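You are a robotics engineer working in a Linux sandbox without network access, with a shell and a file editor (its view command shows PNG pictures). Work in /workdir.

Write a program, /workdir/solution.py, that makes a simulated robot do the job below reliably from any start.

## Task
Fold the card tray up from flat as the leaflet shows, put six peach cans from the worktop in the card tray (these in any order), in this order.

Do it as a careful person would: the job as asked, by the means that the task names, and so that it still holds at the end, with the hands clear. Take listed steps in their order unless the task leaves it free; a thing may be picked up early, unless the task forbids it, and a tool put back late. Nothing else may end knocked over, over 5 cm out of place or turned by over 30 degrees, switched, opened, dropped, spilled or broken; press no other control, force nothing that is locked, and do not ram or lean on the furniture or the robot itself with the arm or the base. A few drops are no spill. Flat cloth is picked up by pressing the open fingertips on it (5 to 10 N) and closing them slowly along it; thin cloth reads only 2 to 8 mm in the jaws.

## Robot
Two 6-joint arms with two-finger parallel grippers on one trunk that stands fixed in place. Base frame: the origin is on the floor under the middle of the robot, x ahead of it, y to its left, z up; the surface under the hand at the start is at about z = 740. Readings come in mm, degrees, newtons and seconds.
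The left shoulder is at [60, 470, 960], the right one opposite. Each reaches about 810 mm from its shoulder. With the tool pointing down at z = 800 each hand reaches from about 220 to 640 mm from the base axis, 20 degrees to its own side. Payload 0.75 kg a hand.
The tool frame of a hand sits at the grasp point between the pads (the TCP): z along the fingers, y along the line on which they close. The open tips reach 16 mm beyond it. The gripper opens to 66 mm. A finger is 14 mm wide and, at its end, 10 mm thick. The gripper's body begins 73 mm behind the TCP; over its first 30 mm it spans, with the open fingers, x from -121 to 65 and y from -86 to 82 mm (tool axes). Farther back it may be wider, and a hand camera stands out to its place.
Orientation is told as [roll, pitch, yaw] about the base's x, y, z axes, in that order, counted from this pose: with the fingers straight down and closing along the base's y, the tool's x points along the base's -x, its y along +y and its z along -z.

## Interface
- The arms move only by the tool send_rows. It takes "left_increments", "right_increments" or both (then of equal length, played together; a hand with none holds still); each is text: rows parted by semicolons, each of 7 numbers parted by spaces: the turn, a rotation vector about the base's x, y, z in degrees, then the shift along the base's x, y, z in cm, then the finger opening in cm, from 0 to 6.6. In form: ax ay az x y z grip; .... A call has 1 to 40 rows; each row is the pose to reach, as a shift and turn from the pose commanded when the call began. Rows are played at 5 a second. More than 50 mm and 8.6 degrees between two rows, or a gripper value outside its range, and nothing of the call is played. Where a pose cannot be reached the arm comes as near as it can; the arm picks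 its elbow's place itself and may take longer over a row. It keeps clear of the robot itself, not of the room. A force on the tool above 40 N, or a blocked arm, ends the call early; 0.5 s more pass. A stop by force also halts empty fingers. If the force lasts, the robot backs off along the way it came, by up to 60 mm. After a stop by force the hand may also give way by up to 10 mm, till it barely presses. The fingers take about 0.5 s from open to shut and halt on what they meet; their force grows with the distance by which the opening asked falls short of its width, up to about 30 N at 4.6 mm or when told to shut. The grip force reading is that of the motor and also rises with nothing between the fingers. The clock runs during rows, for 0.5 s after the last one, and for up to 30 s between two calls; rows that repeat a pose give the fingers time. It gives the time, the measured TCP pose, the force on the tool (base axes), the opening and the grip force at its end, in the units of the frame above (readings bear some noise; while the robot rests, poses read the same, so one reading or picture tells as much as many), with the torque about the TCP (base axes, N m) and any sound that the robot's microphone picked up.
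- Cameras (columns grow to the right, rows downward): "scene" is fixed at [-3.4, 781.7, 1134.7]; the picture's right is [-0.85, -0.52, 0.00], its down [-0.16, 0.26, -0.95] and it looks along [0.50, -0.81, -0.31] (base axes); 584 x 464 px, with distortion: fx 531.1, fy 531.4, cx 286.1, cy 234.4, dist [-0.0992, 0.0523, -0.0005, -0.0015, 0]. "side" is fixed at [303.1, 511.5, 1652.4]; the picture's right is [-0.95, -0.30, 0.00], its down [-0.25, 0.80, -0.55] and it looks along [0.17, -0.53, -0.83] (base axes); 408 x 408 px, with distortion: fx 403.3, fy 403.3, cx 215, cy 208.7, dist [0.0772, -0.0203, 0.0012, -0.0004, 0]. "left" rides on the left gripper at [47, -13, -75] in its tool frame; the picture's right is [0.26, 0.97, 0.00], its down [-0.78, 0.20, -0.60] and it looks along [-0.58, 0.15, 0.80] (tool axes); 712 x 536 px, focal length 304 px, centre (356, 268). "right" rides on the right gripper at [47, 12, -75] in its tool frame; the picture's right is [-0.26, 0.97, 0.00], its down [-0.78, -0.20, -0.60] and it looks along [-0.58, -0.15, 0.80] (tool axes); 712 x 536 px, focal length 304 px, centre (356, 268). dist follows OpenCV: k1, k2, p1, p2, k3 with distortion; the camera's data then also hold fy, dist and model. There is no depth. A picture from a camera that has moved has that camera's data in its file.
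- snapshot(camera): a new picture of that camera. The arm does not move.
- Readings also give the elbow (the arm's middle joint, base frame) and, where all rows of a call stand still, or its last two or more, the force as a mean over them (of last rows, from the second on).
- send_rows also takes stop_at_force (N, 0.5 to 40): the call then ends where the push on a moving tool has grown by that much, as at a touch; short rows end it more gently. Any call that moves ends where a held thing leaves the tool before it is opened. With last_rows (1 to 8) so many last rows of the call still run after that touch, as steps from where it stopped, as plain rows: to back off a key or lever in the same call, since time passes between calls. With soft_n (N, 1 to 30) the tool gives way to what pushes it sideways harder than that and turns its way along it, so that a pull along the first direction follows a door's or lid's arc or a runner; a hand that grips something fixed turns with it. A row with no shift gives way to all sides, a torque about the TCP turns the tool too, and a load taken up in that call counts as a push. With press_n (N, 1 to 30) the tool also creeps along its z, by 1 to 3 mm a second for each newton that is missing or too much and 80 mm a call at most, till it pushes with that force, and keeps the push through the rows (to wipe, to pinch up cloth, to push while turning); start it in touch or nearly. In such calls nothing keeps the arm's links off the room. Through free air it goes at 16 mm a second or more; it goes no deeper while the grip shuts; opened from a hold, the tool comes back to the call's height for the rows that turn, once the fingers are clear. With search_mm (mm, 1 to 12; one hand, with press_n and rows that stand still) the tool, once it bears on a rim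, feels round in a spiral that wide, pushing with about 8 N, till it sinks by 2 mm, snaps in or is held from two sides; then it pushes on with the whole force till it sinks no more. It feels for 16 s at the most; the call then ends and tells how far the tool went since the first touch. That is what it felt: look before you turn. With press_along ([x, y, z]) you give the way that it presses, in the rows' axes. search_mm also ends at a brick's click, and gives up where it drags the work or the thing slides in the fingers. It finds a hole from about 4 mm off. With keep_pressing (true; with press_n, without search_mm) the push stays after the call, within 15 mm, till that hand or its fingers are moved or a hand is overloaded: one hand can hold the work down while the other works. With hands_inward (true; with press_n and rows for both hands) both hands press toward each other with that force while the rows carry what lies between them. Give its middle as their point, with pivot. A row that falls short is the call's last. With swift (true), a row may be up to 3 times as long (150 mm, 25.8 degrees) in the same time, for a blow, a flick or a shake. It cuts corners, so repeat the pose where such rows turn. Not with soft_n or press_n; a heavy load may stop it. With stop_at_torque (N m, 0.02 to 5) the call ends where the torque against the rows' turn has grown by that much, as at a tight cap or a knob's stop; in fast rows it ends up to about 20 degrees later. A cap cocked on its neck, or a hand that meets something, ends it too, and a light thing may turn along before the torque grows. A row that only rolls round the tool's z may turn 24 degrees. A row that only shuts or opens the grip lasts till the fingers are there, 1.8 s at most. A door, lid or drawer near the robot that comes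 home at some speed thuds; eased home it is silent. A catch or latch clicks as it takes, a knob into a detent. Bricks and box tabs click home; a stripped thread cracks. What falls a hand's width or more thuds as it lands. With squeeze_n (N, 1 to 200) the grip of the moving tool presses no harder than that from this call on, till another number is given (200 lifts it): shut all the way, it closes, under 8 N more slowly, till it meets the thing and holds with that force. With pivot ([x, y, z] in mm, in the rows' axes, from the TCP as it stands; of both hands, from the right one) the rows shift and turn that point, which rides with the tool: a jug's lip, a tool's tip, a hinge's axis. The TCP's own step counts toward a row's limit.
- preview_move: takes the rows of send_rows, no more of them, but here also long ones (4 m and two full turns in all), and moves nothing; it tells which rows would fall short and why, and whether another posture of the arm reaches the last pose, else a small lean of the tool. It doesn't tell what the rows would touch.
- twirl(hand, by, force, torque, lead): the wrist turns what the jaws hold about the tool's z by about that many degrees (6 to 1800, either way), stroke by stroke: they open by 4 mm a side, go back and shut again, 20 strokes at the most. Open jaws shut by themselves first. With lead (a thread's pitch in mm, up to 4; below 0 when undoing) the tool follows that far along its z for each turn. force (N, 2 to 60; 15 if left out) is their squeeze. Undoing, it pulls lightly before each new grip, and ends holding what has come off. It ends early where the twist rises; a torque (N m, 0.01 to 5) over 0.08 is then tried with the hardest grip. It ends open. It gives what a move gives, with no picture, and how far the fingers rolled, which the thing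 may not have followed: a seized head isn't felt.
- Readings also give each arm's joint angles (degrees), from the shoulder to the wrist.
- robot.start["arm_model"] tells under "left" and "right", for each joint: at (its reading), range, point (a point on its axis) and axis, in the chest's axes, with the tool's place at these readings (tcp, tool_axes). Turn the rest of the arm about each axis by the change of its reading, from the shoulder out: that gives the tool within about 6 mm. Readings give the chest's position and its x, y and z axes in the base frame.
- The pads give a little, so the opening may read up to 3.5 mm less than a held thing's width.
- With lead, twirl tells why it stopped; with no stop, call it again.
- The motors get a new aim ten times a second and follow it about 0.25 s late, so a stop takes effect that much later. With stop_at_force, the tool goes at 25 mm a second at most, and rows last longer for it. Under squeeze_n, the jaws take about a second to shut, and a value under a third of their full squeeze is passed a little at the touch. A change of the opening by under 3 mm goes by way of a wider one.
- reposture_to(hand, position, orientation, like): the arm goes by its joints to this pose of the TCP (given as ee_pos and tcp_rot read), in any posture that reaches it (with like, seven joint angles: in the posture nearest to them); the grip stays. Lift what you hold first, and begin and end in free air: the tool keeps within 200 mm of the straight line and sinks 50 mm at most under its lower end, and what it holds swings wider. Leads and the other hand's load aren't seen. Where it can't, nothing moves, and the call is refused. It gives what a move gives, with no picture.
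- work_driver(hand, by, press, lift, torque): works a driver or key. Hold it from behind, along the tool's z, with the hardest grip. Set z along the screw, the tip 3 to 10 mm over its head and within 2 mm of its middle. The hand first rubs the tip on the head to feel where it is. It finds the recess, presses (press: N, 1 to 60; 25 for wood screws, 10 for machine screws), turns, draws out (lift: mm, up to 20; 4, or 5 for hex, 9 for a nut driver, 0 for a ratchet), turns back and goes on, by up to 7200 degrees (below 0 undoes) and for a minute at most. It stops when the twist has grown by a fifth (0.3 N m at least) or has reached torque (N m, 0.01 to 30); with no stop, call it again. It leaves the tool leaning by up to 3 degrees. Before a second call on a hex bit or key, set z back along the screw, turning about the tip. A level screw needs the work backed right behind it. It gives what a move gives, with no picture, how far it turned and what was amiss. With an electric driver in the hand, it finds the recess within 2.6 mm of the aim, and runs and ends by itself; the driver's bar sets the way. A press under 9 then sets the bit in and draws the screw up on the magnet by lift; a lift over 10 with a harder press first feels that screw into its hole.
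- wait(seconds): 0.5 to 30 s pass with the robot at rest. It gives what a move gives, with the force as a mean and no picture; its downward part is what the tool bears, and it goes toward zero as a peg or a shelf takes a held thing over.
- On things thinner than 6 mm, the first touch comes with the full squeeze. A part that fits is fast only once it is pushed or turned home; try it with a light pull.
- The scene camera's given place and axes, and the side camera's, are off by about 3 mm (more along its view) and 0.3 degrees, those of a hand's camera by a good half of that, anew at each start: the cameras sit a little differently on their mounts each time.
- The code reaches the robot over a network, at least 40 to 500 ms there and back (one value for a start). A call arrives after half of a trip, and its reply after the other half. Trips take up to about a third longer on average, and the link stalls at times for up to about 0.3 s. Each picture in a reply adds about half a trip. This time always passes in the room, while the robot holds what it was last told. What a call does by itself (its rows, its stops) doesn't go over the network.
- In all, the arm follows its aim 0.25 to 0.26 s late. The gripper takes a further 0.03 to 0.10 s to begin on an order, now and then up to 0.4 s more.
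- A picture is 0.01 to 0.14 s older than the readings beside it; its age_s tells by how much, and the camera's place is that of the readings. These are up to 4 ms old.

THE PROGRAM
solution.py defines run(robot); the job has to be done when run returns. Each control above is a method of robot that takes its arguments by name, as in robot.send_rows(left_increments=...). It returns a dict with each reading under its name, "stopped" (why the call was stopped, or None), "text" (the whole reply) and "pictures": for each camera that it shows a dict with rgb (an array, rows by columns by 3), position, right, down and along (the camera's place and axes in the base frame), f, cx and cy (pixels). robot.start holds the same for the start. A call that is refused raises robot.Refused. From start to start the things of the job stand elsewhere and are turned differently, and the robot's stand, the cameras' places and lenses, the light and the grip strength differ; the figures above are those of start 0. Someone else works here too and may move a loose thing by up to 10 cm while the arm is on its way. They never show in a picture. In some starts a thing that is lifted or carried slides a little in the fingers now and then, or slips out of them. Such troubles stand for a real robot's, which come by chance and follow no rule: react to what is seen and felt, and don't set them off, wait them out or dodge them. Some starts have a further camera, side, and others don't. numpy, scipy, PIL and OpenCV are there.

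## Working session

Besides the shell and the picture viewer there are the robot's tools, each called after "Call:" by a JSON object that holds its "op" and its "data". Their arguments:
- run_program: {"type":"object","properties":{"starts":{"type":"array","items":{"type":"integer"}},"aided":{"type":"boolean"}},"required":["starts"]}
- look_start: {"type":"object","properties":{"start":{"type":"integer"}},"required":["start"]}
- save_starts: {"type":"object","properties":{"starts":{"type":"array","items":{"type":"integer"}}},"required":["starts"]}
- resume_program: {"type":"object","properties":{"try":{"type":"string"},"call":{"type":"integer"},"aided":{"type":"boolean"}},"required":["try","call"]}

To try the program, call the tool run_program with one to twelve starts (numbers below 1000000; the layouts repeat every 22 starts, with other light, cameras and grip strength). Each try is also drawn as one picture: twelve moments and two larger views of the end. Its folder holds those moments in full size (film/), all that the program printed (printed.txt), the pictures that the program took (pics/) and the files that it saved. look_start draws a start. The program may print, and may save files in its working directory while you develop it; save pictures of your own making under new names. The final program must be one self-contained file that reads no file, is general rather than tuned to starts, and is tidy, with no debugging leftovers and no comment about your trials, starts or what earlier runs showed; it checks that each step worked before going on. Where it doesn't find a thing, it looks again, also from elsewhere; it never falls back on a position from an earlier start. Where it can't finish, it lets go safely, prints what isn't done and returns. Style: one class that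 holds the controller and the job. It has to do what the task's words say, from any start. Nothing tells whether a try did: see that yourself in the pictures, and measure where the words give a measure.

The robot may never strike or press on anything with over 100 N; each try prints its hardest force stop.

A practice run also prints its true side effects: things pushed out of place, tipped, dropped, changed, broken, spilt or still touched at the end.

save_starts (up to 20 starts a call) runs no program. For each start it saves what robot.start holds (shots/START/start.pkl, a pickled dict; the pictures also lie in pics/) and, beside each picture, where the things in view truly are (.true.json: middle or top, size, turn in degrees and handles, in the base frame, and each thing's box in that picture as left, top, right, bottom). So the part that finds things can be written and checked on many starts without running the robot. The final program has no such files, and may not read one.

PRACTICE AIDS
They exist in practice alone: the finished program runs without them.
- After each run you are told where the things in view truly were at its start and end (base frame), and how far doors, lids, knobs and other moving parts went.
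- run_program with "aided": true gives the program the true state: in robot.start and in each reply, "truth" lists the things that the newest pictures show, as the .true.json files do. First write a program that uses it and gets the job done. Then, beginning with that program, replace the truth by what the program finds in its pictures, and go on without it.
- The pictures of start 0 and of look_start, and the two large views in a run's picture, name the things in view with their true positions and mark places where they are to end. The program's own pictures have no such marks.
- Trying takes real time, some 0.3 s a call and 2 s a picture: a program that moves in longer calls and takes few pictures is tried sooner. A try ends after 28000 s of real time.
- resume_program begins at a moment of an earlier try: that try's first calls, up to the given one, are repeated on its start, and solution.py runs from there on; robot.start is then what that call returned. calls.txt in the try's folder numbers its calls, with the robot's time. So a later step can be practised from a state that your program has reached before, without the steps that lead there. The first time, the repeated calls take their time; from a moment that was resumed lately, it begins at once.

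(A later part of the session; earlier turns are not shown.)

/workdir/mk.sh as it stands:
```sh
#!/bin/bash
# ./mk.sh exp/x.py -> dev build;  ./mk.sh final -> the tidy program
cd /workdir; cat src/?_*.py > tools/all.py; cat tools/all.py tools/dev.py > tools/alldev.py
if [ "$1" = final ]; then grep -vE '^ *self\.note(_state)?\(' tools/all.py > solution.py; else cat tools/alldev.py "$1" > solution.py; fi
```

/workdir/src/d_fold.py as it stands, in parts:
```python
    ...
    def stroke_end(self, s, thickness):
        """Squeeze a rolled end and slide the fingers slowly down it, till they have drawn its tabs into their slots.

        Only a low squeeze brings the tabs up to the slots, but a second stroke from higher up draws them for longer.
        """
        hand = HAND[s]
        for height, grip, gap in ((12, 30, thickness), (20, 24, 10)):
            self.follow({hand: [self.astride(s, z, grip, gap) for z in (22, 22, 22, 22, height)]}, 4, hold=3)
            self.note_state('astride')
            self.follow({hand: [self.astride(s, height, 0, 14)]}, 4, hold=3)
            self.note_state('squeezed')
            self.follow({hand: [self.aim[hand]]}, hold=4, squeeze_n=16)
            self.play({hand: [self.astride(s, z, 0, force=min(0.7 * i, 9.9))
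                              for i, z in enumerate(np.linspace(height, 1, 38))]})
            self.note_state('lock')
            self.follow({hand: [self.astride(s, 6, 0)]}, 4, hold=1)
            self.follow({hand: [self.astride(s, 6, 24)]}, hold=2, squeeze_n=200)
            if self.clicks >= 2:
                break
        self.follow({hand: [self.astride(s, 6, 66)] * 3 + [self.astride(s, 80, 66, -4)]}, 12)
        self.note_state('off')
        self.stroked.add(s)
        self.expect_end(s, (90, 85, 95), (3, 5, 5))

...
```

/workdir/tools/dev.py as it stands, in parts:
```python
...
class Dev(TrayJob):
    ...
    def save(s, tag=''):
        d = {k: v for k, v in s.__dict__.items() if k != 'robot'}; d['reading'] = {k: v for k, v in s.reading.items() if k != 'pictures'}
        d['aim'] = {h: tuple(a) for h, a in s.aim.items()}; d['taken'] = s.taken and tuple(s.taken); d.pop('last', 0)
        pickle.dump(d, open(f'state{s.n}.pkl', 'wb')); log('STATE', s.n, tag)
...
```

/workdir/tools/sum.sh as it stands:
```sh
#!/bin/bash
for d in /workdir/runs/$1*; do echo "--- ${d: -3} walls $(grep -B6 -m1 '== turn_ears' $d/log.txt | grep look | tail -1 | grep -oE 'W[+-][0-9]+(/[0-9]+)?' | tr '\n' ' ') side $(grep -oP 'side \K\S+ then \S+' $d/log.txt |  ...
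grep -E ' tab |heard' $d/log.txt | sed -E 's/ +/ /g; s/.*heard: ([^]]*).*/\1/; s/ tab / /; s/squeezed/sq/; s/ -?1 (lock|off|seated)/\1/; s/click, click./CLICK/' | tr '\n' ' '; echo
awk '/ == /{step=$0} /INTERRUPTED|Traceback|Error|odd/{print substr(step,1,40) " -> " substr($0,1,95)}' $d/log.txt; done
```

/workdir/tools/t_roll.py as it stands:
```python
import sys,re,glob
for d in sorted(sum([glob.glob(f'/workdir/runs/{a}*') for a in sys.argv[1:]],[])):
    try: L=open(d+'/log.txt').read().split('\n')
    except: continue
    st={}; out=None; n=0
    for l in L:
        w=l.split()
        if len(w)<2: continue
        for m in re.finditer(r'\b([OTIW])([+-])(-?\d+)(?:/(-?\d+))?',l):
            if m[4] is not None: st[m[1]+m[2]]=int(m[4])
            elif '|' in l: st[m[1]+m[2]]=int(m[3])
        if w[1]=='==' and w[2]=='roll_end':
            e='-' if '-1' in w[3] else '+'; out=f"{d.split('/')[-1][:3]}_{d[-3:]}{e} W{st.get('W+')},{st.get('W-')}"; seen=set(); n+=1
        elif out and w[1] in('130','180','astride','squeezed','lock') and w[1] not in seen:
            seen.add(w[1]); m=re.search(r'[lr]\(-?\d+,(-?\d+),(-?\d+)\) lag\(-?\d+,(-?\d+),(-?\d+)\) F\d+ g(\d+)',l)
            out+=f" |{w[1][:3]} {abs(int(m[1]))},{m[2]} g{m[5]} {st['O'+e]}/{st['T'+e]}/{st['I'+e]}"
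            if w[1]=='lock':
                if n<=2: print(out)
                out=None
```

Call:
{"op": "run_program", "data": {"starts": [148,149,151,152], "aided": true}}

```text
start 148: the program ran to its end; ended at 1212 s after 608 calls; force stops 0; side effects: none; picture: runs/070_start148/film.png
truly, at the start (base frame, mm): card tray middle [438.0, 41.0, 741.0], turned -132.0 degrees; peach can middle [272.0, 355.0, 785.0], turned -134.0 degrees; card tray inside top [441.0, 38.0, 743.0], turned -132.0 degrees; peach can middle [371.0, 298.0, 785.0], turned -67.0 degrees; peach can middle [267.0, -338.0, 785.0], turned -95.0 degrees; peach can middle [280.0, 269.0, 785.0], turned -87.0 degrees; peach can middle [342.0, -311.0, 785.0], turned -82.0 degrees; peach can middle [459.0, -322.0, 785.0], turned -113.0 degrees; card tray front wall middle [361.0, 110.0, 741.0], turned to 0.0 degrees (shut 90.0, open 0.0); card tray right front ear middle [266.0, 1.0, 741.0], turned to 0.0 degrees (shut 90.0, open 0.0); card tray left front ear middle [458.0, 216.0, 741.0], turned to 0.0 degrees (shut 90.0, open 0.0); card tray right inner wall middle [305.0, -108.0, 741.0], turned to 0.0 degrees (shut 90.0, open 0.0); card tray right outer wall middle [345.0, -64.0, 741.0], turned to 0.0 degrees (shut 90.0, open 0.0); card tray right wall top middle [325.0, -86.0, 741.0], turned to 0.0 degrees (shut 90.0, open 0.0); card tray left outer wall middle [531.0, 145.0, 741.0], turned to 0.0 degrees (shut 90.0, open 0.0); card tray right back ear middle [418.0, -135.0, 741.0], turned to 0.0 degrees (shut 90.0, open 0.0)
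truly, at the end (base frame, mm): card tray middle [430.0, 14.0, 741.0], turned -90.0 degrees; peach can middle [466.0, 14.0, 788.0], turned -10.0 degrees; peach can middle [393.0, 11.0, 788.0], turned -146.0 degrees; peach can middle [466.0, 79.0, 788.0], turned -101.0 degrees; peach can middle [466.0, -53.0, 788.0], turned -135.0 degrees; peach can middle [391.0, 79.0, 788.0], turned -86.0 degrees; peach can middle [391.0, -53.0, 788.0], turned -85.0 degrees; card tray left wall top middle [429.0, 124.0, 795.0], turned to 88.5 degrees (shut 90.0, open 0.0); card tray right wall top middle [430.0, -96.0, 795.0], turned to 88.8 degrees (shut 90.0, open 0.0); card tray left outer wall middle [429.0, 127.0, 768.0], turned to 89.4 degrees (shut 90.0, open 0.0); card tray right outer wall middle [430.0, -100.0, 768.0], turned to 89.4 degrees (shut 90.0, open 0.0); ice tube middle [423.0, -570.0, 799.0], turned -75.0 degrees; card tray right inner wall middle [430.0, -93.0, 769.0], turned to 90.4 degrees (shut 90.0, open 0.0); tank lid middle [303.0, -574.0, 760.0], turned -90.0 degrees
truly, parts that move: card tray front wall turns from 90 (shut) to 0 (open) degrees: 0 at the start, 0 to 148.7 on the way, 89.4 at the end; card tray right front ear turns from 90 (shut) to 0 (open) degrees: 0 at the start, -36.5 to 149 on the way, 89.6 at the end; card tray left front ear turns from 90 (shut) to 0 (open) degrees: 0 at the start, -36.5 to 146 on the way, 89.6 at the end; card tray right inner wall turns from 90 (shut) to 0 (open) degrees: 0 at the start, -0.2 to 109.7 on the way, 90.4 at the end; card tray right outer wall turns from 90 (shut) to 0 (open) degrees: 0 at the start, -0.1 to 90.6 on the way, 89.4 at the end; card tray right wall top turns from 90 (shut) to 0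 (open) degrees: 0 at the start, 0 to 97.9 on the way, 88.8 at the end; card tray left outer wall turns from 90 (shut) to 0 (open) degrees: 0 at the start, -0.2 to 90.5 on the way, 89.4 at the end; card tray right back ear turns from 90 (shut) to 0 (open) degrees: 0 at the start, -12 to 148.9 on the way, 89.6 at the end
{'drag_flat': 1, 'crack_wall': 4, 'raise_wall': 2, 'turn_ears': 2, 'crack_end': 2, 'raise_end': 2, 'roll_end': 2, 'seat_end': 2, 'drag_by_wall': 1, 'pack_can': 6}

start 149: the program ran to its end; ended at 1305 s after 624 calls; force stops 0; side effects: none; picture: runs/070_start149/film.png
truly, at the start (base frame, mm): card tray middle [414.0, 36.0, 741.0], turned -121.0 degrees; peach can middle [617.0, 225.0, 785.0], turned -81.0 degrees; card tray inside top [418.0, 34.0, 743.0], turned -121.0 degrees; peach can middle [309.0, -282.0, 785.0], turned -122.0 degrees; peach can middle [311.0, 295.0, 785.0], turned -130.0 degrees; peach can middle [405.0, -320.0, 785.0], turned -33.0 degrees; peach can middle [405.0, 309.0, 785.0], turned -80.0 degrees; peach can middle [490.0, -330.0, 785.0], turned -173.0 degrees; card tray right inner wall middle [311.0, -135.0, 741.0], turned to 0.0 degrees (shut 90.0, open 0.0); card tray right wall top middle [326.0, -110.0, 741.0], turned to 0.0 degrees (shut 90.0, open 0.0); card tray right outer wall middle [342.0, -84.0, 741.0], turned to 0.0 degrees (shut 90.0, open 0.0); card tray front wall middle [326.0, 89.0, 741.0], turned to 0.0 degrees (shut 90.0, open 0.0); card tray right back ear middle [427.0, -141.0, 741.0], turned to 0.0 degrees (shut 90.0, open 0.0); card tray left front ear middle [402.0, 212.0, 741.0], turned to 0.0 degrees (shut 90.0, open 0.0); card tray right front ear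 middle [252.0, -35.0, 741.0], turned to 0.0 degrees (shut 90.0, open 0.0); card tray left outer wall middle [487.0, 155.0, 741.0], turned to 0.0 degrees (shut 90.0, open 0.0)
truly, at the end (base frame, mm): card tray middle [396.0, -38.0, 741.0], turned -90.0 degrees; peach can middle [433.0, -36.0, 788.0], turned -111.0 degrees; peach can middle [361.0, -41.0, 788.0], turned -146.0 degrees; peach can middle [434.0, 27.0, 788.0], turned -111.0 degrees; peach can middle [430.0, -102.0, 788.0], turned 80.0 degrees; peach can middle [358.0, -101.0, 788.0], turned -143.0 degrees; peach can middle [359.0, 30.0, 788.0], turned -106.0 degrees; card tray left wall top middle [396.0, 72.0, 795.0], turned to 89.2 degrees (shut 90.0, open 0.0); card tray right wall top middle [396.0, -149.0, 795.0], turned to 87.7 degrees (shut 90.0, open 0.0); card tray left outer wall middle [396.0, 75.0, 768.0], turned to 89.5 degrees (shut 90.0, open 0.0); card tray right outer wall middle [396.0, -152.0, 768.0], turned to 89.5 degrees (shut 90.0, open 0.0); tank lid middle [353.0, -574.0, 760.0], turned -90.0 degrees; card tray left inner wall middle [396.0, 68.0, 769.0], turned to 90.0 degrees (shut 90.0, open 0.0); card tray right inner wall middle [396.0, -145.0, 769.0], turned to 91.5 degrees (shut 90.0, open 0.0); ice tube middle [473.0, -570.0, 799.0], turned -75.0 degrees
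truly, parts that move: card tray right inner wall turns from 90 (shut) to 0 (open) degrees: 0 at the start, 0 to 109.5 on the way, 91.5 at the end; card tray right wall top turns from 90 (shut) to 0 (open) degrees: 0 at the start, 0 to 98.4 on the way, 87.7 at the end; card tray right outer wall turns from 90 (shut) to 0 (open) degrees: 0 at the start, -0.2 to 90.5 on the way, 89.5 at the end; card tray front wall turns from 90 (shut) to 0 (open) degrees: 0 at the start, 0 to 150.6 on the way, 89.3 at the end; card tray right back ear turns from 90 (shut) to 0 (open) degrees: 0 at the start, -23.8 to 149.9 on the way, 89.6 at the end; card tray left front ear turns from 90 (shut) to 0 (open) degrees: 0 at the start, -44.3 to 146.5 on the way, 89.6 at the end; card tray right front ear turns from 90 (shut) to 0 (open) degrees: 0 at the start, -44.3 to 149.2 on the way, 89.6 at the end; card tray left outer wall turns from 90 (shut) to 0 (open) degrees: 0 at the start, -0.2 to 90.5 on the way, 89.5 at the end
{'drag_flat': 1, 'crack_wall': 5, 'raise_wall': 2, 'turn_ears': 2, 'crack_end': 2, 'drag_by_wall': 2, 'raise_end': 2, 'roll_end': 2, 'seat_end': 2, 'pack_can': 6}

start 151: the program ran to its end; ended at 1053 s after 437 calls; force stops 0; side effects: none; picture: runs/070_start151/film.png
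truly, at the start (base frame, mm): card tray middle [495.0, -4.0, 741.0], turned -89.0 degrees; peach can middle [669.0, 321.0, 785.0], turned -64.0 degrees; card tray inside top [499.0, -4.0, 743.0], turned -89.0 degrees; peach can middle [434.0, 354.0, 785.0], turned -161.0 degrees; peach can middle [505.0, -281.0, 785.0], turned -76.0 degrees; peach can middle [597.0, -305.0, 785.0], turned -136.0 degrees; peach can middle [422.0, 261.0, 785.0], turned -122.0 degrees; peach can middle [414.0, -315.0, 785.0], turned -116.0 degrees; card tray left front ear middle [390.0, 138.0, 741.0], turned to 0.0 degrees (shut 90.0, open 0.0); card tray right front ear middle [397.0, -150.0, 741.0], turned to 0.0 degrees (shut 90.0, open 0.0); card tray left wall top middle [491.0, 166.0, 741.0], turned to 0.0 degrees (shut 90.0, open 0.0); card tray left inner wall middle [490.0, 196.0, 741.0], turned to 0.0 degrees (shut 90.0, open 0.0); card tray left outer wall middle [492.0, 136.0, 741.0], turned to 0.0 degrees (shut 90.0, open 0.0); card tray front wall middle [392.0, -6.0, 741.0], turned to 0.0 degrees (shut 90.0, open 0.0); card tray right outer wall middle [498.0, -144.0, 741.0], turned to 0.0 degrees (shut 90.0, open 0.0); card tray right wall top middle [499.0, -173.0, 741.0], turned to 0.0 degrees (shut 90.0, open 0.0)
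truly, at the end (base frame, mm): card tray middle [441.0, -77.0, 741.0], turned -81.0 degrees; peach can middle [669.0, 321.0, 785.0], turned -64.0 degrees; card tray inside top [445.0, -76.0, 743.0], turned -81.0 degrees; peach can middle [434.0, 354.0, 785.0], turned -161.0 degrees; peach can middle [505.0, -281.0, 785.0], turned -76.0 degrees; peach can middle [597.0, -305.0, 785.0], turned -136.0 degrees; peach can middle [422.0, 265.0, 785.0], turned -126.0 degrees; peach can middle [397.0, -387.0, 785.0], turned -109.0 degrees; card tray left wall top middle [423.0, 32.0, 795.0], turned to 88.9 degrees (shut 90.0, open 0.0); card tray right wall top middle [458.0, -186.0, 795.0], turned to 88.7 degrees (shut 90.0, open 0.0); card tray left outer wall middle [422.0, 35.0, 768.0], turned to 89.4 degrees (shut 90.0, open 0.0); tank lid middle [453.0, -574.0, 760.0], turned -90.0 degrees; card tray right outer wall middle [459.0, -189.0, 768.0], turned to 89.4 degrees (shut 90.0, open 0.0); card tray right inner wall middle [458.0, -182.0, 769.0], turned to 90.5 degrees (shut 90.0, open 0.0); ice tube middle [573.0, -570.0, 799.0], turned -75.0 degrees; card tray right back ear middle [502.0, -179.0, 769.0], turned to 89.6 degrees (shut 90.0, open 0.0)
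truly, parts that move: card tray left front ear turns from 90 (shut) to 0 (open) degrees: 0 at the start, -38.8 to 147 on the way, 89.6 at the end; card tray right front ear turns from 90 (shut) to 0 (open) degrees: 0 at the start, -38.8 to 150.3 on the way, 89.6 at the end; card tray left wall top turns from 90 (shut) to 0 (open) degrees: 0 at the start, 0 to 99.5 on the way, 88.9 at the end; card tray left inner wall turns from 90 (shut) to 0 (open) degrees: 0 at the start, 0 to 110 on the way, 90.3 at the end; card tray left outer wall turns from 90 (shut) to 0 (open) degrees: 0 at the start, -0.2 to 90.5 on the way, 89.4 at the end; card tray front wall turns from 90 (shut) to 0 (open) degrees: 0 at the start, 0 to 149.2 on the way, 89.4 at the end; card tray right outer wall turns from 90 (shut) to 0 (open) degrees: 0 at the start, -0.1 to 90.5 on the way, 89.4 at the end; card tray right wall top turns from 90 (shut) to 0 (open) degrees: 0 at the start, 0 to 98.4 on the way, 88.7 at the end
CRASH

start 152: the program ran to its end; ended at 1523 s after 599 calls; force stops 0; side effects: none; picture: runs/070_start152/film.png
truly, at the start (base frame, mm): card tray middle [501.0, -2.0, 741.0], turned 91.0 degrees; peach can middle [374.0, 260.0, 785.0], turned -151.0 degrees; card tray inside top [497.0, -2.0, 743.0], turned 91.0 degrees; peach can middle [597.0, -365.0, 785.0], turned -161.0 degrees; peach can middle [459.0, -358.0, 785.0], turned -65.0 degrees; peach can middle [378.0, -348.0, 785.0], turned -94.0 degrees; peach can middle [456.0, 263.0, 785.0], turned -90.0 degrees; peach can middle [662.0, 248.0, 785.0], turned -58.0 degrees; card tray right back ear middle [395.0, 140.0, 741.0], turned to 0.0 degrees (shut 90.0, open 0.0);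 card tray right wall top middle [496.0, 168.0, 741.0], turned to 0.0 degrees (shut 90.0, open 0.0); card tray right outer wall middle [497.0, 138.0, 741.0], turned to 0.0 degrees (shut 90.0, open 0.0); card tray right inner wall middle [496.0, 197.0, 741.0], turned to 0.0 degrees (shut 90.0, open 0.0); card tray left back ear middle [402.0, -149.0, 741.0], turned to 0.0 degrees (shut 90.0, open 0.0); card tray back wall middle [398.0, -4.0, 741.0], turned to 0.0 degrees (shut 90.0, open 0.0); card tray left wall top middle [505.0, -172.0, 741.0], turned to 0.0 degrees (shut 90.0, open 0.0); card tray left inner wall middle [506.0, -201.0, 741.0], turned to 0.0 degrees (shut 90.0, open 0.0)
truly, at the end (base frame, mm): card tray middle [410.0, -67.0, 741.0], turned 89.0 degrees; peach can middle [447.0, -67.0, 788.0], turned 113.0 degrees; peach can middle [373.0, -65.0, 788.0], turned -76.0 degrees; peach can middle [448.0, -3.0, 788.0], turned -39.0 degrees; peach can middle [446.0, -132.0, 788.0], turned -25.0 degrees; peach can middle [370.0, -132.0, 788.0], turned -124.0 degrees; peach can middle [373.0, -2.0, 788.0], turned -94.0 degrees; card tray left wall top middle [409.0, -177.0, 795.0], turned to 89.2 degrees (shut 90.0, open 0.0); card tray right wall top middle [411.0, 44.0, 795.0], turned to 89.3 degrees (shut 90.0, open 0.0); card tray left outer wall middle [409.0, -180.0, 768.0], turned to 89.4 degrees (shut 90.0, open 0.0); card tray right outer wall middle [411.0, 47.0, 768.0], turned to 89.4 degrees (shut 90.0, open 0.0); card tray left inner wall middle [409.0, -173.0, 769.0], turned to 90.0 degrees (shut 90.0, open 0.0); card tray right inner wall middle [411.0, 40.0, 768.0], turned to 89.9 degrees (shut 90.0, open 0.0); tank lid middle [403.0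, -624.0, 760.0], turned -90.0 degrees; ice tube middle [523.0, -620.0, 799.0], turned -75.0 degrees
truly, parts that move: card tray right back ear turns from 90 (shut) to 0 (open) degrees: 0 at the start, -36.6 to 147.1 on the way, 89.6 at the end; card tray right wall top turns from 90 (shut) to 0 (open) degrees: 0 at the start, -0.1 to 98.4 on the way, 89.3 at the end; card tray right outer wall turns from 90 (shut) to 0 (open) degrees: 0 at the start, -0.1 to 90.5 on the way, 89.4 at the end; card tray right inner wall turns from 90 (shut) to 0 (open) degrees: 0 at the start, -0.2 to 109.9 on the way, 89.9 at the end; card tray left back ear turns from 90 (shut) to 0 (open) degrees: 0 at the start, -36.6 to 149.3 on the way, 89.6 at the end; card tray back wall turns from 90 (shut) to 0 (open) degrees: 0 at the start, 0 to 148.7 on the way, 89.6 at the end; card tray left wall top turns from 90 (shut) to 0 (open) degrees: 0 at the start, 0 to 98.6 on the way, 89.2 at the end; card tray left inner wall turns from 90 (shut) to 0 (open) degrees: 0 at the start, -0.1 to 108.9 on the way, 90 at the end
{'drag_flat': 1, 'crack_wall': 4, 'raise_wall': 2, 'turn_ears': 2, 'crack_end': 2, 'drag_by_wall': 2, 'raise_end': 2, 'roll_end': 2, 'seat_end': 2, 'pack_can': 6}
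```

```bash
cd /workdir; tail -30 runs/070_start151/log.txt | cut -c1-220; python3 tools/t_roll.py 070; tools/sum.sh 070
```

```text
402 look True at 439,-78,9 err [-2.3  0.5 -0.2  0.2] W+87/86 W-90/89 E++86/90 E-+86/90 O+89/90 T+84/81 I+94/98 E+-89 E--89 O-90 T-89/89 I-89
   404 seated l(-0,107,56) lag(0,-0,-0) F22 g40 | 441,-78,9  T+89 I+91
         1 seated tab -0.7/2.07
409 look True at 438,-77,9 err [-2.8 -0.3 -0.1  0.2] W+87 W-90 E++86 E-+86/90 O+89/89 T+90/89 I+90/90 E+-89 E--89/90 O-91/89 T-89/89 I-89/90
415 cans 411,-315(-3,0) 420,267(-2,2) 666,321(-3,0) 432,354(-2,0) 594,-303(-3,2) 504,-279(-1,2)
STATE 415 
421 == pack_can (array([ 411. , -315. ,  739.9]),)
421 plan right [ 411.  -315.   739.9] (37, 0) 14 24 57 10
423 lid 0.15 [ -6. -23.]
423 INTERRUPTED the can has moved
431 look True at 439,-77,9 err [-2.1  0.5 -0.2  0.2] W+88 W-89 E++89 E-+89/90 O+88/89 T+89/89 I+89/90 E+-89 E--89/90 O-91/89 T-89/89 I-89/90
437 cans 420,267(-2,2) 666,321(-3,0) 432,354(-2,0) 393,-387(-4,0) 594,-306(-3,-1) 501,-279(-4,2)
Traceback (most recent call last):
  File "solution.py", line 1644, in run
    try: f(robot)
         ~^^^^^^^
  File "solution.py", line 1659, in run
    try: b.work()
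         ~~~~~~^^
  File "solution.py", line 1523, in work
    self.survey()
    ~~~~~~~~~~~^^
  File "solution.py", line 1635, in survey
    TrayJob.survey(s); s.save()
                       ~~~~~~^^
  File "solution.py", line 1616, in save
    pickle.dump(d, open(f'state{s.n}.pkl', 'wb')); log('STATE', s.n, tag)
    ~~~~~~~~~~~^^^^^^^^^^^^^^^^^^^^^^^^^^^^^^^^^^
_pickle.PicklingError: Can't pickle <class '<run_path>.Row'>: import of module '<run_path>' failed

070_148- W82,85 |130 99,28 g39 88/98/36 |180 104,27 g19 88/98/63 |ast 95,14 g33 88/98/56 |squ 105,16 g8 90/70/110 |loc 107,11 g9 90/80/100
070_148+ W86,90 |130 98,29 g39 88/99/35 |180 104,26 g19 88/99/62 |ast 95,14 g29 88/99/56 |squ 103,15 g8 90/70/110 |loc 105,13 g9 90/80/100
070_149- W85,88 |130 98,30 g39 88/98/34 |180 105,27 g18 88/96/64 |ast 95,17 g30 90/96/54 |squ 104,19 g9 90/71/109 |loc 107,16 g9 90/81/100
070_149+ W86,90 |130 99,29 g38 88/99/34 |180 105,27 g18 88/99/62 |ast 95,16 g30 88/99/54 |squ 104,17 g9 90/70/110 |loc 105,15 g9 90/80/100
070_151- W82,89 |130 99,30 g39 88/98/33 |180 107,27 g18 88/98/62 |ast 98,17 g30 90/98/53 |squ 105,18 g9 90/69/111 |loc 106,12 g9 90/81/100
070_151+ W86,90 |130 98,31 g38 90/100/29 |180 106,28 g18 89/97/63 |ast 96,15 g30 89/97/56 |squ 105,16 g8 89/70/110 |loc 106,13 g9 89/81/99
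070_152- W80,89 |130 99,30 g38 88/99/34 |180 106,27 g18 88/96/64 |ast 96,16 g30 88/96/55 |squ 104,18 g8 88/71/109 |loc 105,16 g9 88/81/100
070_152+ W86,90 |130 98,29 g38 89/98/34 |180 105,27 g18 89/96/64 |ast 95,18 g30 89/96/55 |squ 103,19 g8 89/70/110 |loc 104,16 g9 89/80/100
--- 148 walls W+87 W-89/88  side 1.4,2.0 1.8,0.4 0.2,0.4 -2.1,-1.7 -0.3,-0.3 0.1,0.7 
 -1 sq 0.5/-0.05 CLICK lock 0.5/1.04 off -0.7/1.00 seated -0.7/2.06  1 sq 0.4/-0.10 CLICK lock 0.5/1.03 off -0.7/0.98 seated -0.7/1.98 
--- 149 walls W+90/90 W-90/90  side -2.9,1.8 -0.4,-1.0 -1.0,-1.8 1.4,1.5 -0.0,0.0 -0.7,-0.8 
 -1 sq 0.5/-0.03 CLICK lock 0.5/1.07 off -0.7/1.04 seated -0.7/1.98  1 sq 0.4/-0.12 CLICK lock 0.4/1.03 off -0.7/0.98 seated -0.8/2.09 
--- 151 walls W+88 W-89/89  side 
 -1 sq 0.4/-0.16 CLICK lock 0.4/1.06 off -0.8/1.02 seated -0.7/2.09  1 sq 0.5/-0.08 CLICK lock 0.5/1.13 off -0.8/1.08 seated -0.7/2.07 
421 == pack_can (array([ 411. , -315. ,  -> 423 INTERRUPTED the can has moved
421 == pack_can (array([ 411. , -315. ,  -> Traceback (most recent call last):
421 == pack_can (array([ 411. , -315. ,  -> _pickle.PicklingError: Can't pickle <class '<run_path>.Row'>: import of module '<run_path>' fai
--- 152 walls W+85/85 W-89/89  side -1.1,-1.1 -0.3,1.0 -0.6,-0.1 0.6,1.0 -0.5,-0.5 -0.3,0.3 
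 -1 sq 0.5/0.04 CLICK lock 0.5/1.07 off -0.8/1.03 seated -0.7/2.12  1 sq 0.5/-0.07 CLICK lock 0.5/1.04 off -0.7/0.99 seated -0.8/2.05 
```

```bash
cd /workdir; sed -i "s/d.pop('last', 0)/d.pop('last', 0); d['misses'] = []/" tools/dev.py; sed -i 's/in ((12, 30, thickness)/in ((11, 30, thickness)/' src/d_fold.py; ./mk.sh final; python3 -m pyflakes solution.py 2>/dev/null; awk 'length>120{print FILENAME": "FNR}' solution.py; grep -n "note" solution.py; wc -l solution.py; python3 -c "import ast;ast.parse(open('solution.py').read())"; cp solution.py old/final_v1.py
```

```text
1531 solution.py
```

Call:
{"op": "run_program", "data": {"starts": [160]}}

```text
start 160: the program ran to its end; ended at 1123 s after 520 calls; force stops 0; side effects: none; picture: runs/071_start160/film.png
truly, at the start (base frame, mm): card tray middle [428.0, -63.0, 741.0], turned -77.0 degrees; peach can middle [373.0, -305.0, 785.0], turned -82.0 degrees; card tray inside top [432.0, -62.0, 743.0], turned -77.0 degrees; peach can middle [583.0, -380.0, 785.0], turned -161.0 degrees; peach can middle [457.0, -343.0, 785.0], turned -70.0 degrees; peach can middle [368.0, 236.0, 785.0], turned -137.0 degrees; peach can middle [463.0, 235.0, 785.0], turned -96.0 degrees; peach can middle [609.0, 246.0, 785.0], turned -64.0 degrees; card tray right front ear middle [361.0, -227.0, 741.0], turned to 0.0 degrees (shut 90.0, open 0.0); card tray right outer wall middle [459.0, -200.0, 741.0], turned to 0.0 degrees (shut 90.0, open 0.0); card tray right wall top middle [466.0, -229.0, 741.0], turned to 0.0 degrees (shut 90.0, open 0.0); card tray front wall middle [328.0, -86.0, 741.0], turned to 0.0 degrees (shut 90.0, open 0.0); card tray right inner wall middle [472.0, -258.0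, 741.0], turned to 0.0 degrees (shut 90.0, open 0.0); card tray left inner wall middle [384.0, 131.0, 741.0], turned to 0.0 degrees (shut 90.0, open 0.0); card tray right back ear middle [559.0, -182.0, 741.0], turned to 0.0 degrees (shut 90.0, open 0.0); card tray left wall top middle [391.0, 102.0, 741.0], turned to 0.0 degrees (shut 90.0, open 0.0)
truly, at the end (base frame, mm): card tray middle [403.0, -103.0, 741.0], turned -86.0 degrees; peach can middle [440.0, -100.0, 788.0], turned 148.0 degrees; card tray inside top [407.0, -103.0, 743.0], turned -86.0 degrees; peach can middle [366.0, -107.0, 788.0], turned -66.0 degrees; peach can middle [445.0, -169.0, 788.0], turned -27.0 degrees; peach can middle [436.0, -38.0, 788.0], turned -39.0 degrees; peach can middle [369.0, -175.0, 788.0], turned -118.0 degrees; peach can middle [359.0, -41.0, 788.0], turned -86.0 degrees; card tray right wall top middle [411.0, -213.0, 795.0], turned to 88.9 degrees (shut 90.0, open 0.0); card tray right front ear middle [369.0, -216.0, 767.0], turned to 89.6 degrees (shut 90.0, open 0.0); card tray left wall top middle [394.0, 7.0, 795.0], turned to 88.8 degrees (shut 90.0, open 0.0); card tray right outer wall middle [411.0, -216.0, 768.0], turned to 89.5 degrees (shut 90.0, open 0.0); card tray right inner wall middle [411.0, -209.0, 769.0], turned to 90.4 degrees (shut 90.0, open 0.0); card tray left front ear middle [352.0, 3.0, 767.0], turned to 89.6 degrees (shut 90.0, open 0.0); card tray left outer wall middle [394.0, 10.0, 768.0], turned to 89.4 degrees (shut 90.0, open 0.0); tank lid middle [403.0, -624.0, 760.0], turned -90.0 degrees
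truly, parts that move: card tray right front ear turns from 90 (shut) to 0 (open) degrees: 0 at the start, -47.8 to 149.2 on the way, 89.6 at the end; card tray right outer wall turns from 90 (shut) to 0 (open) degrees: 0 at the start, -0.2 to 90.5 on the way, 89.5 at the end; card tray right wall top turns from 90 (shut) to 0 (open) degrees: 0 at the start, 0 to 98.4 on the way, 88.9 at the end; card tray front wall turns from 90 (shut) to 0 (open) degrees: 0 at the start, 0 to 151.5 on the way, 89.7 at the end; card tray right inner wall turns from 90 (shut) to 0 (open) degrees: 0 at the start, -0.1 to 110.5 on the way, 90.4 at the end; card tray left inner wall turns from 90 (shut) to 0 (open) degrees: 0 at the start, 0 to 110 on the way, 90.4 at the end; card tray right back ear turns from 90 (shut) to 0 (open) degrees: 0 at the start, -44.9 to 152.3 on the way, 89.6 at the end; card tray left wall top turns from 90 (shut) to 0 (open) degrees: 0 at the start, 0 to 99 on the way, 88.8 at the end
Done: the tray is folded and locked, and the six cans stand in it.
```

```bash
cd /workdir; cmp solution.py old/final_v1.py && echo same; ls runs | tail -3; ls runs/071_start160
```

```text
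same
070_start151
070_start152
071_start160
calls.txt
film
film.png
pics
printed.txt
solution.py
```

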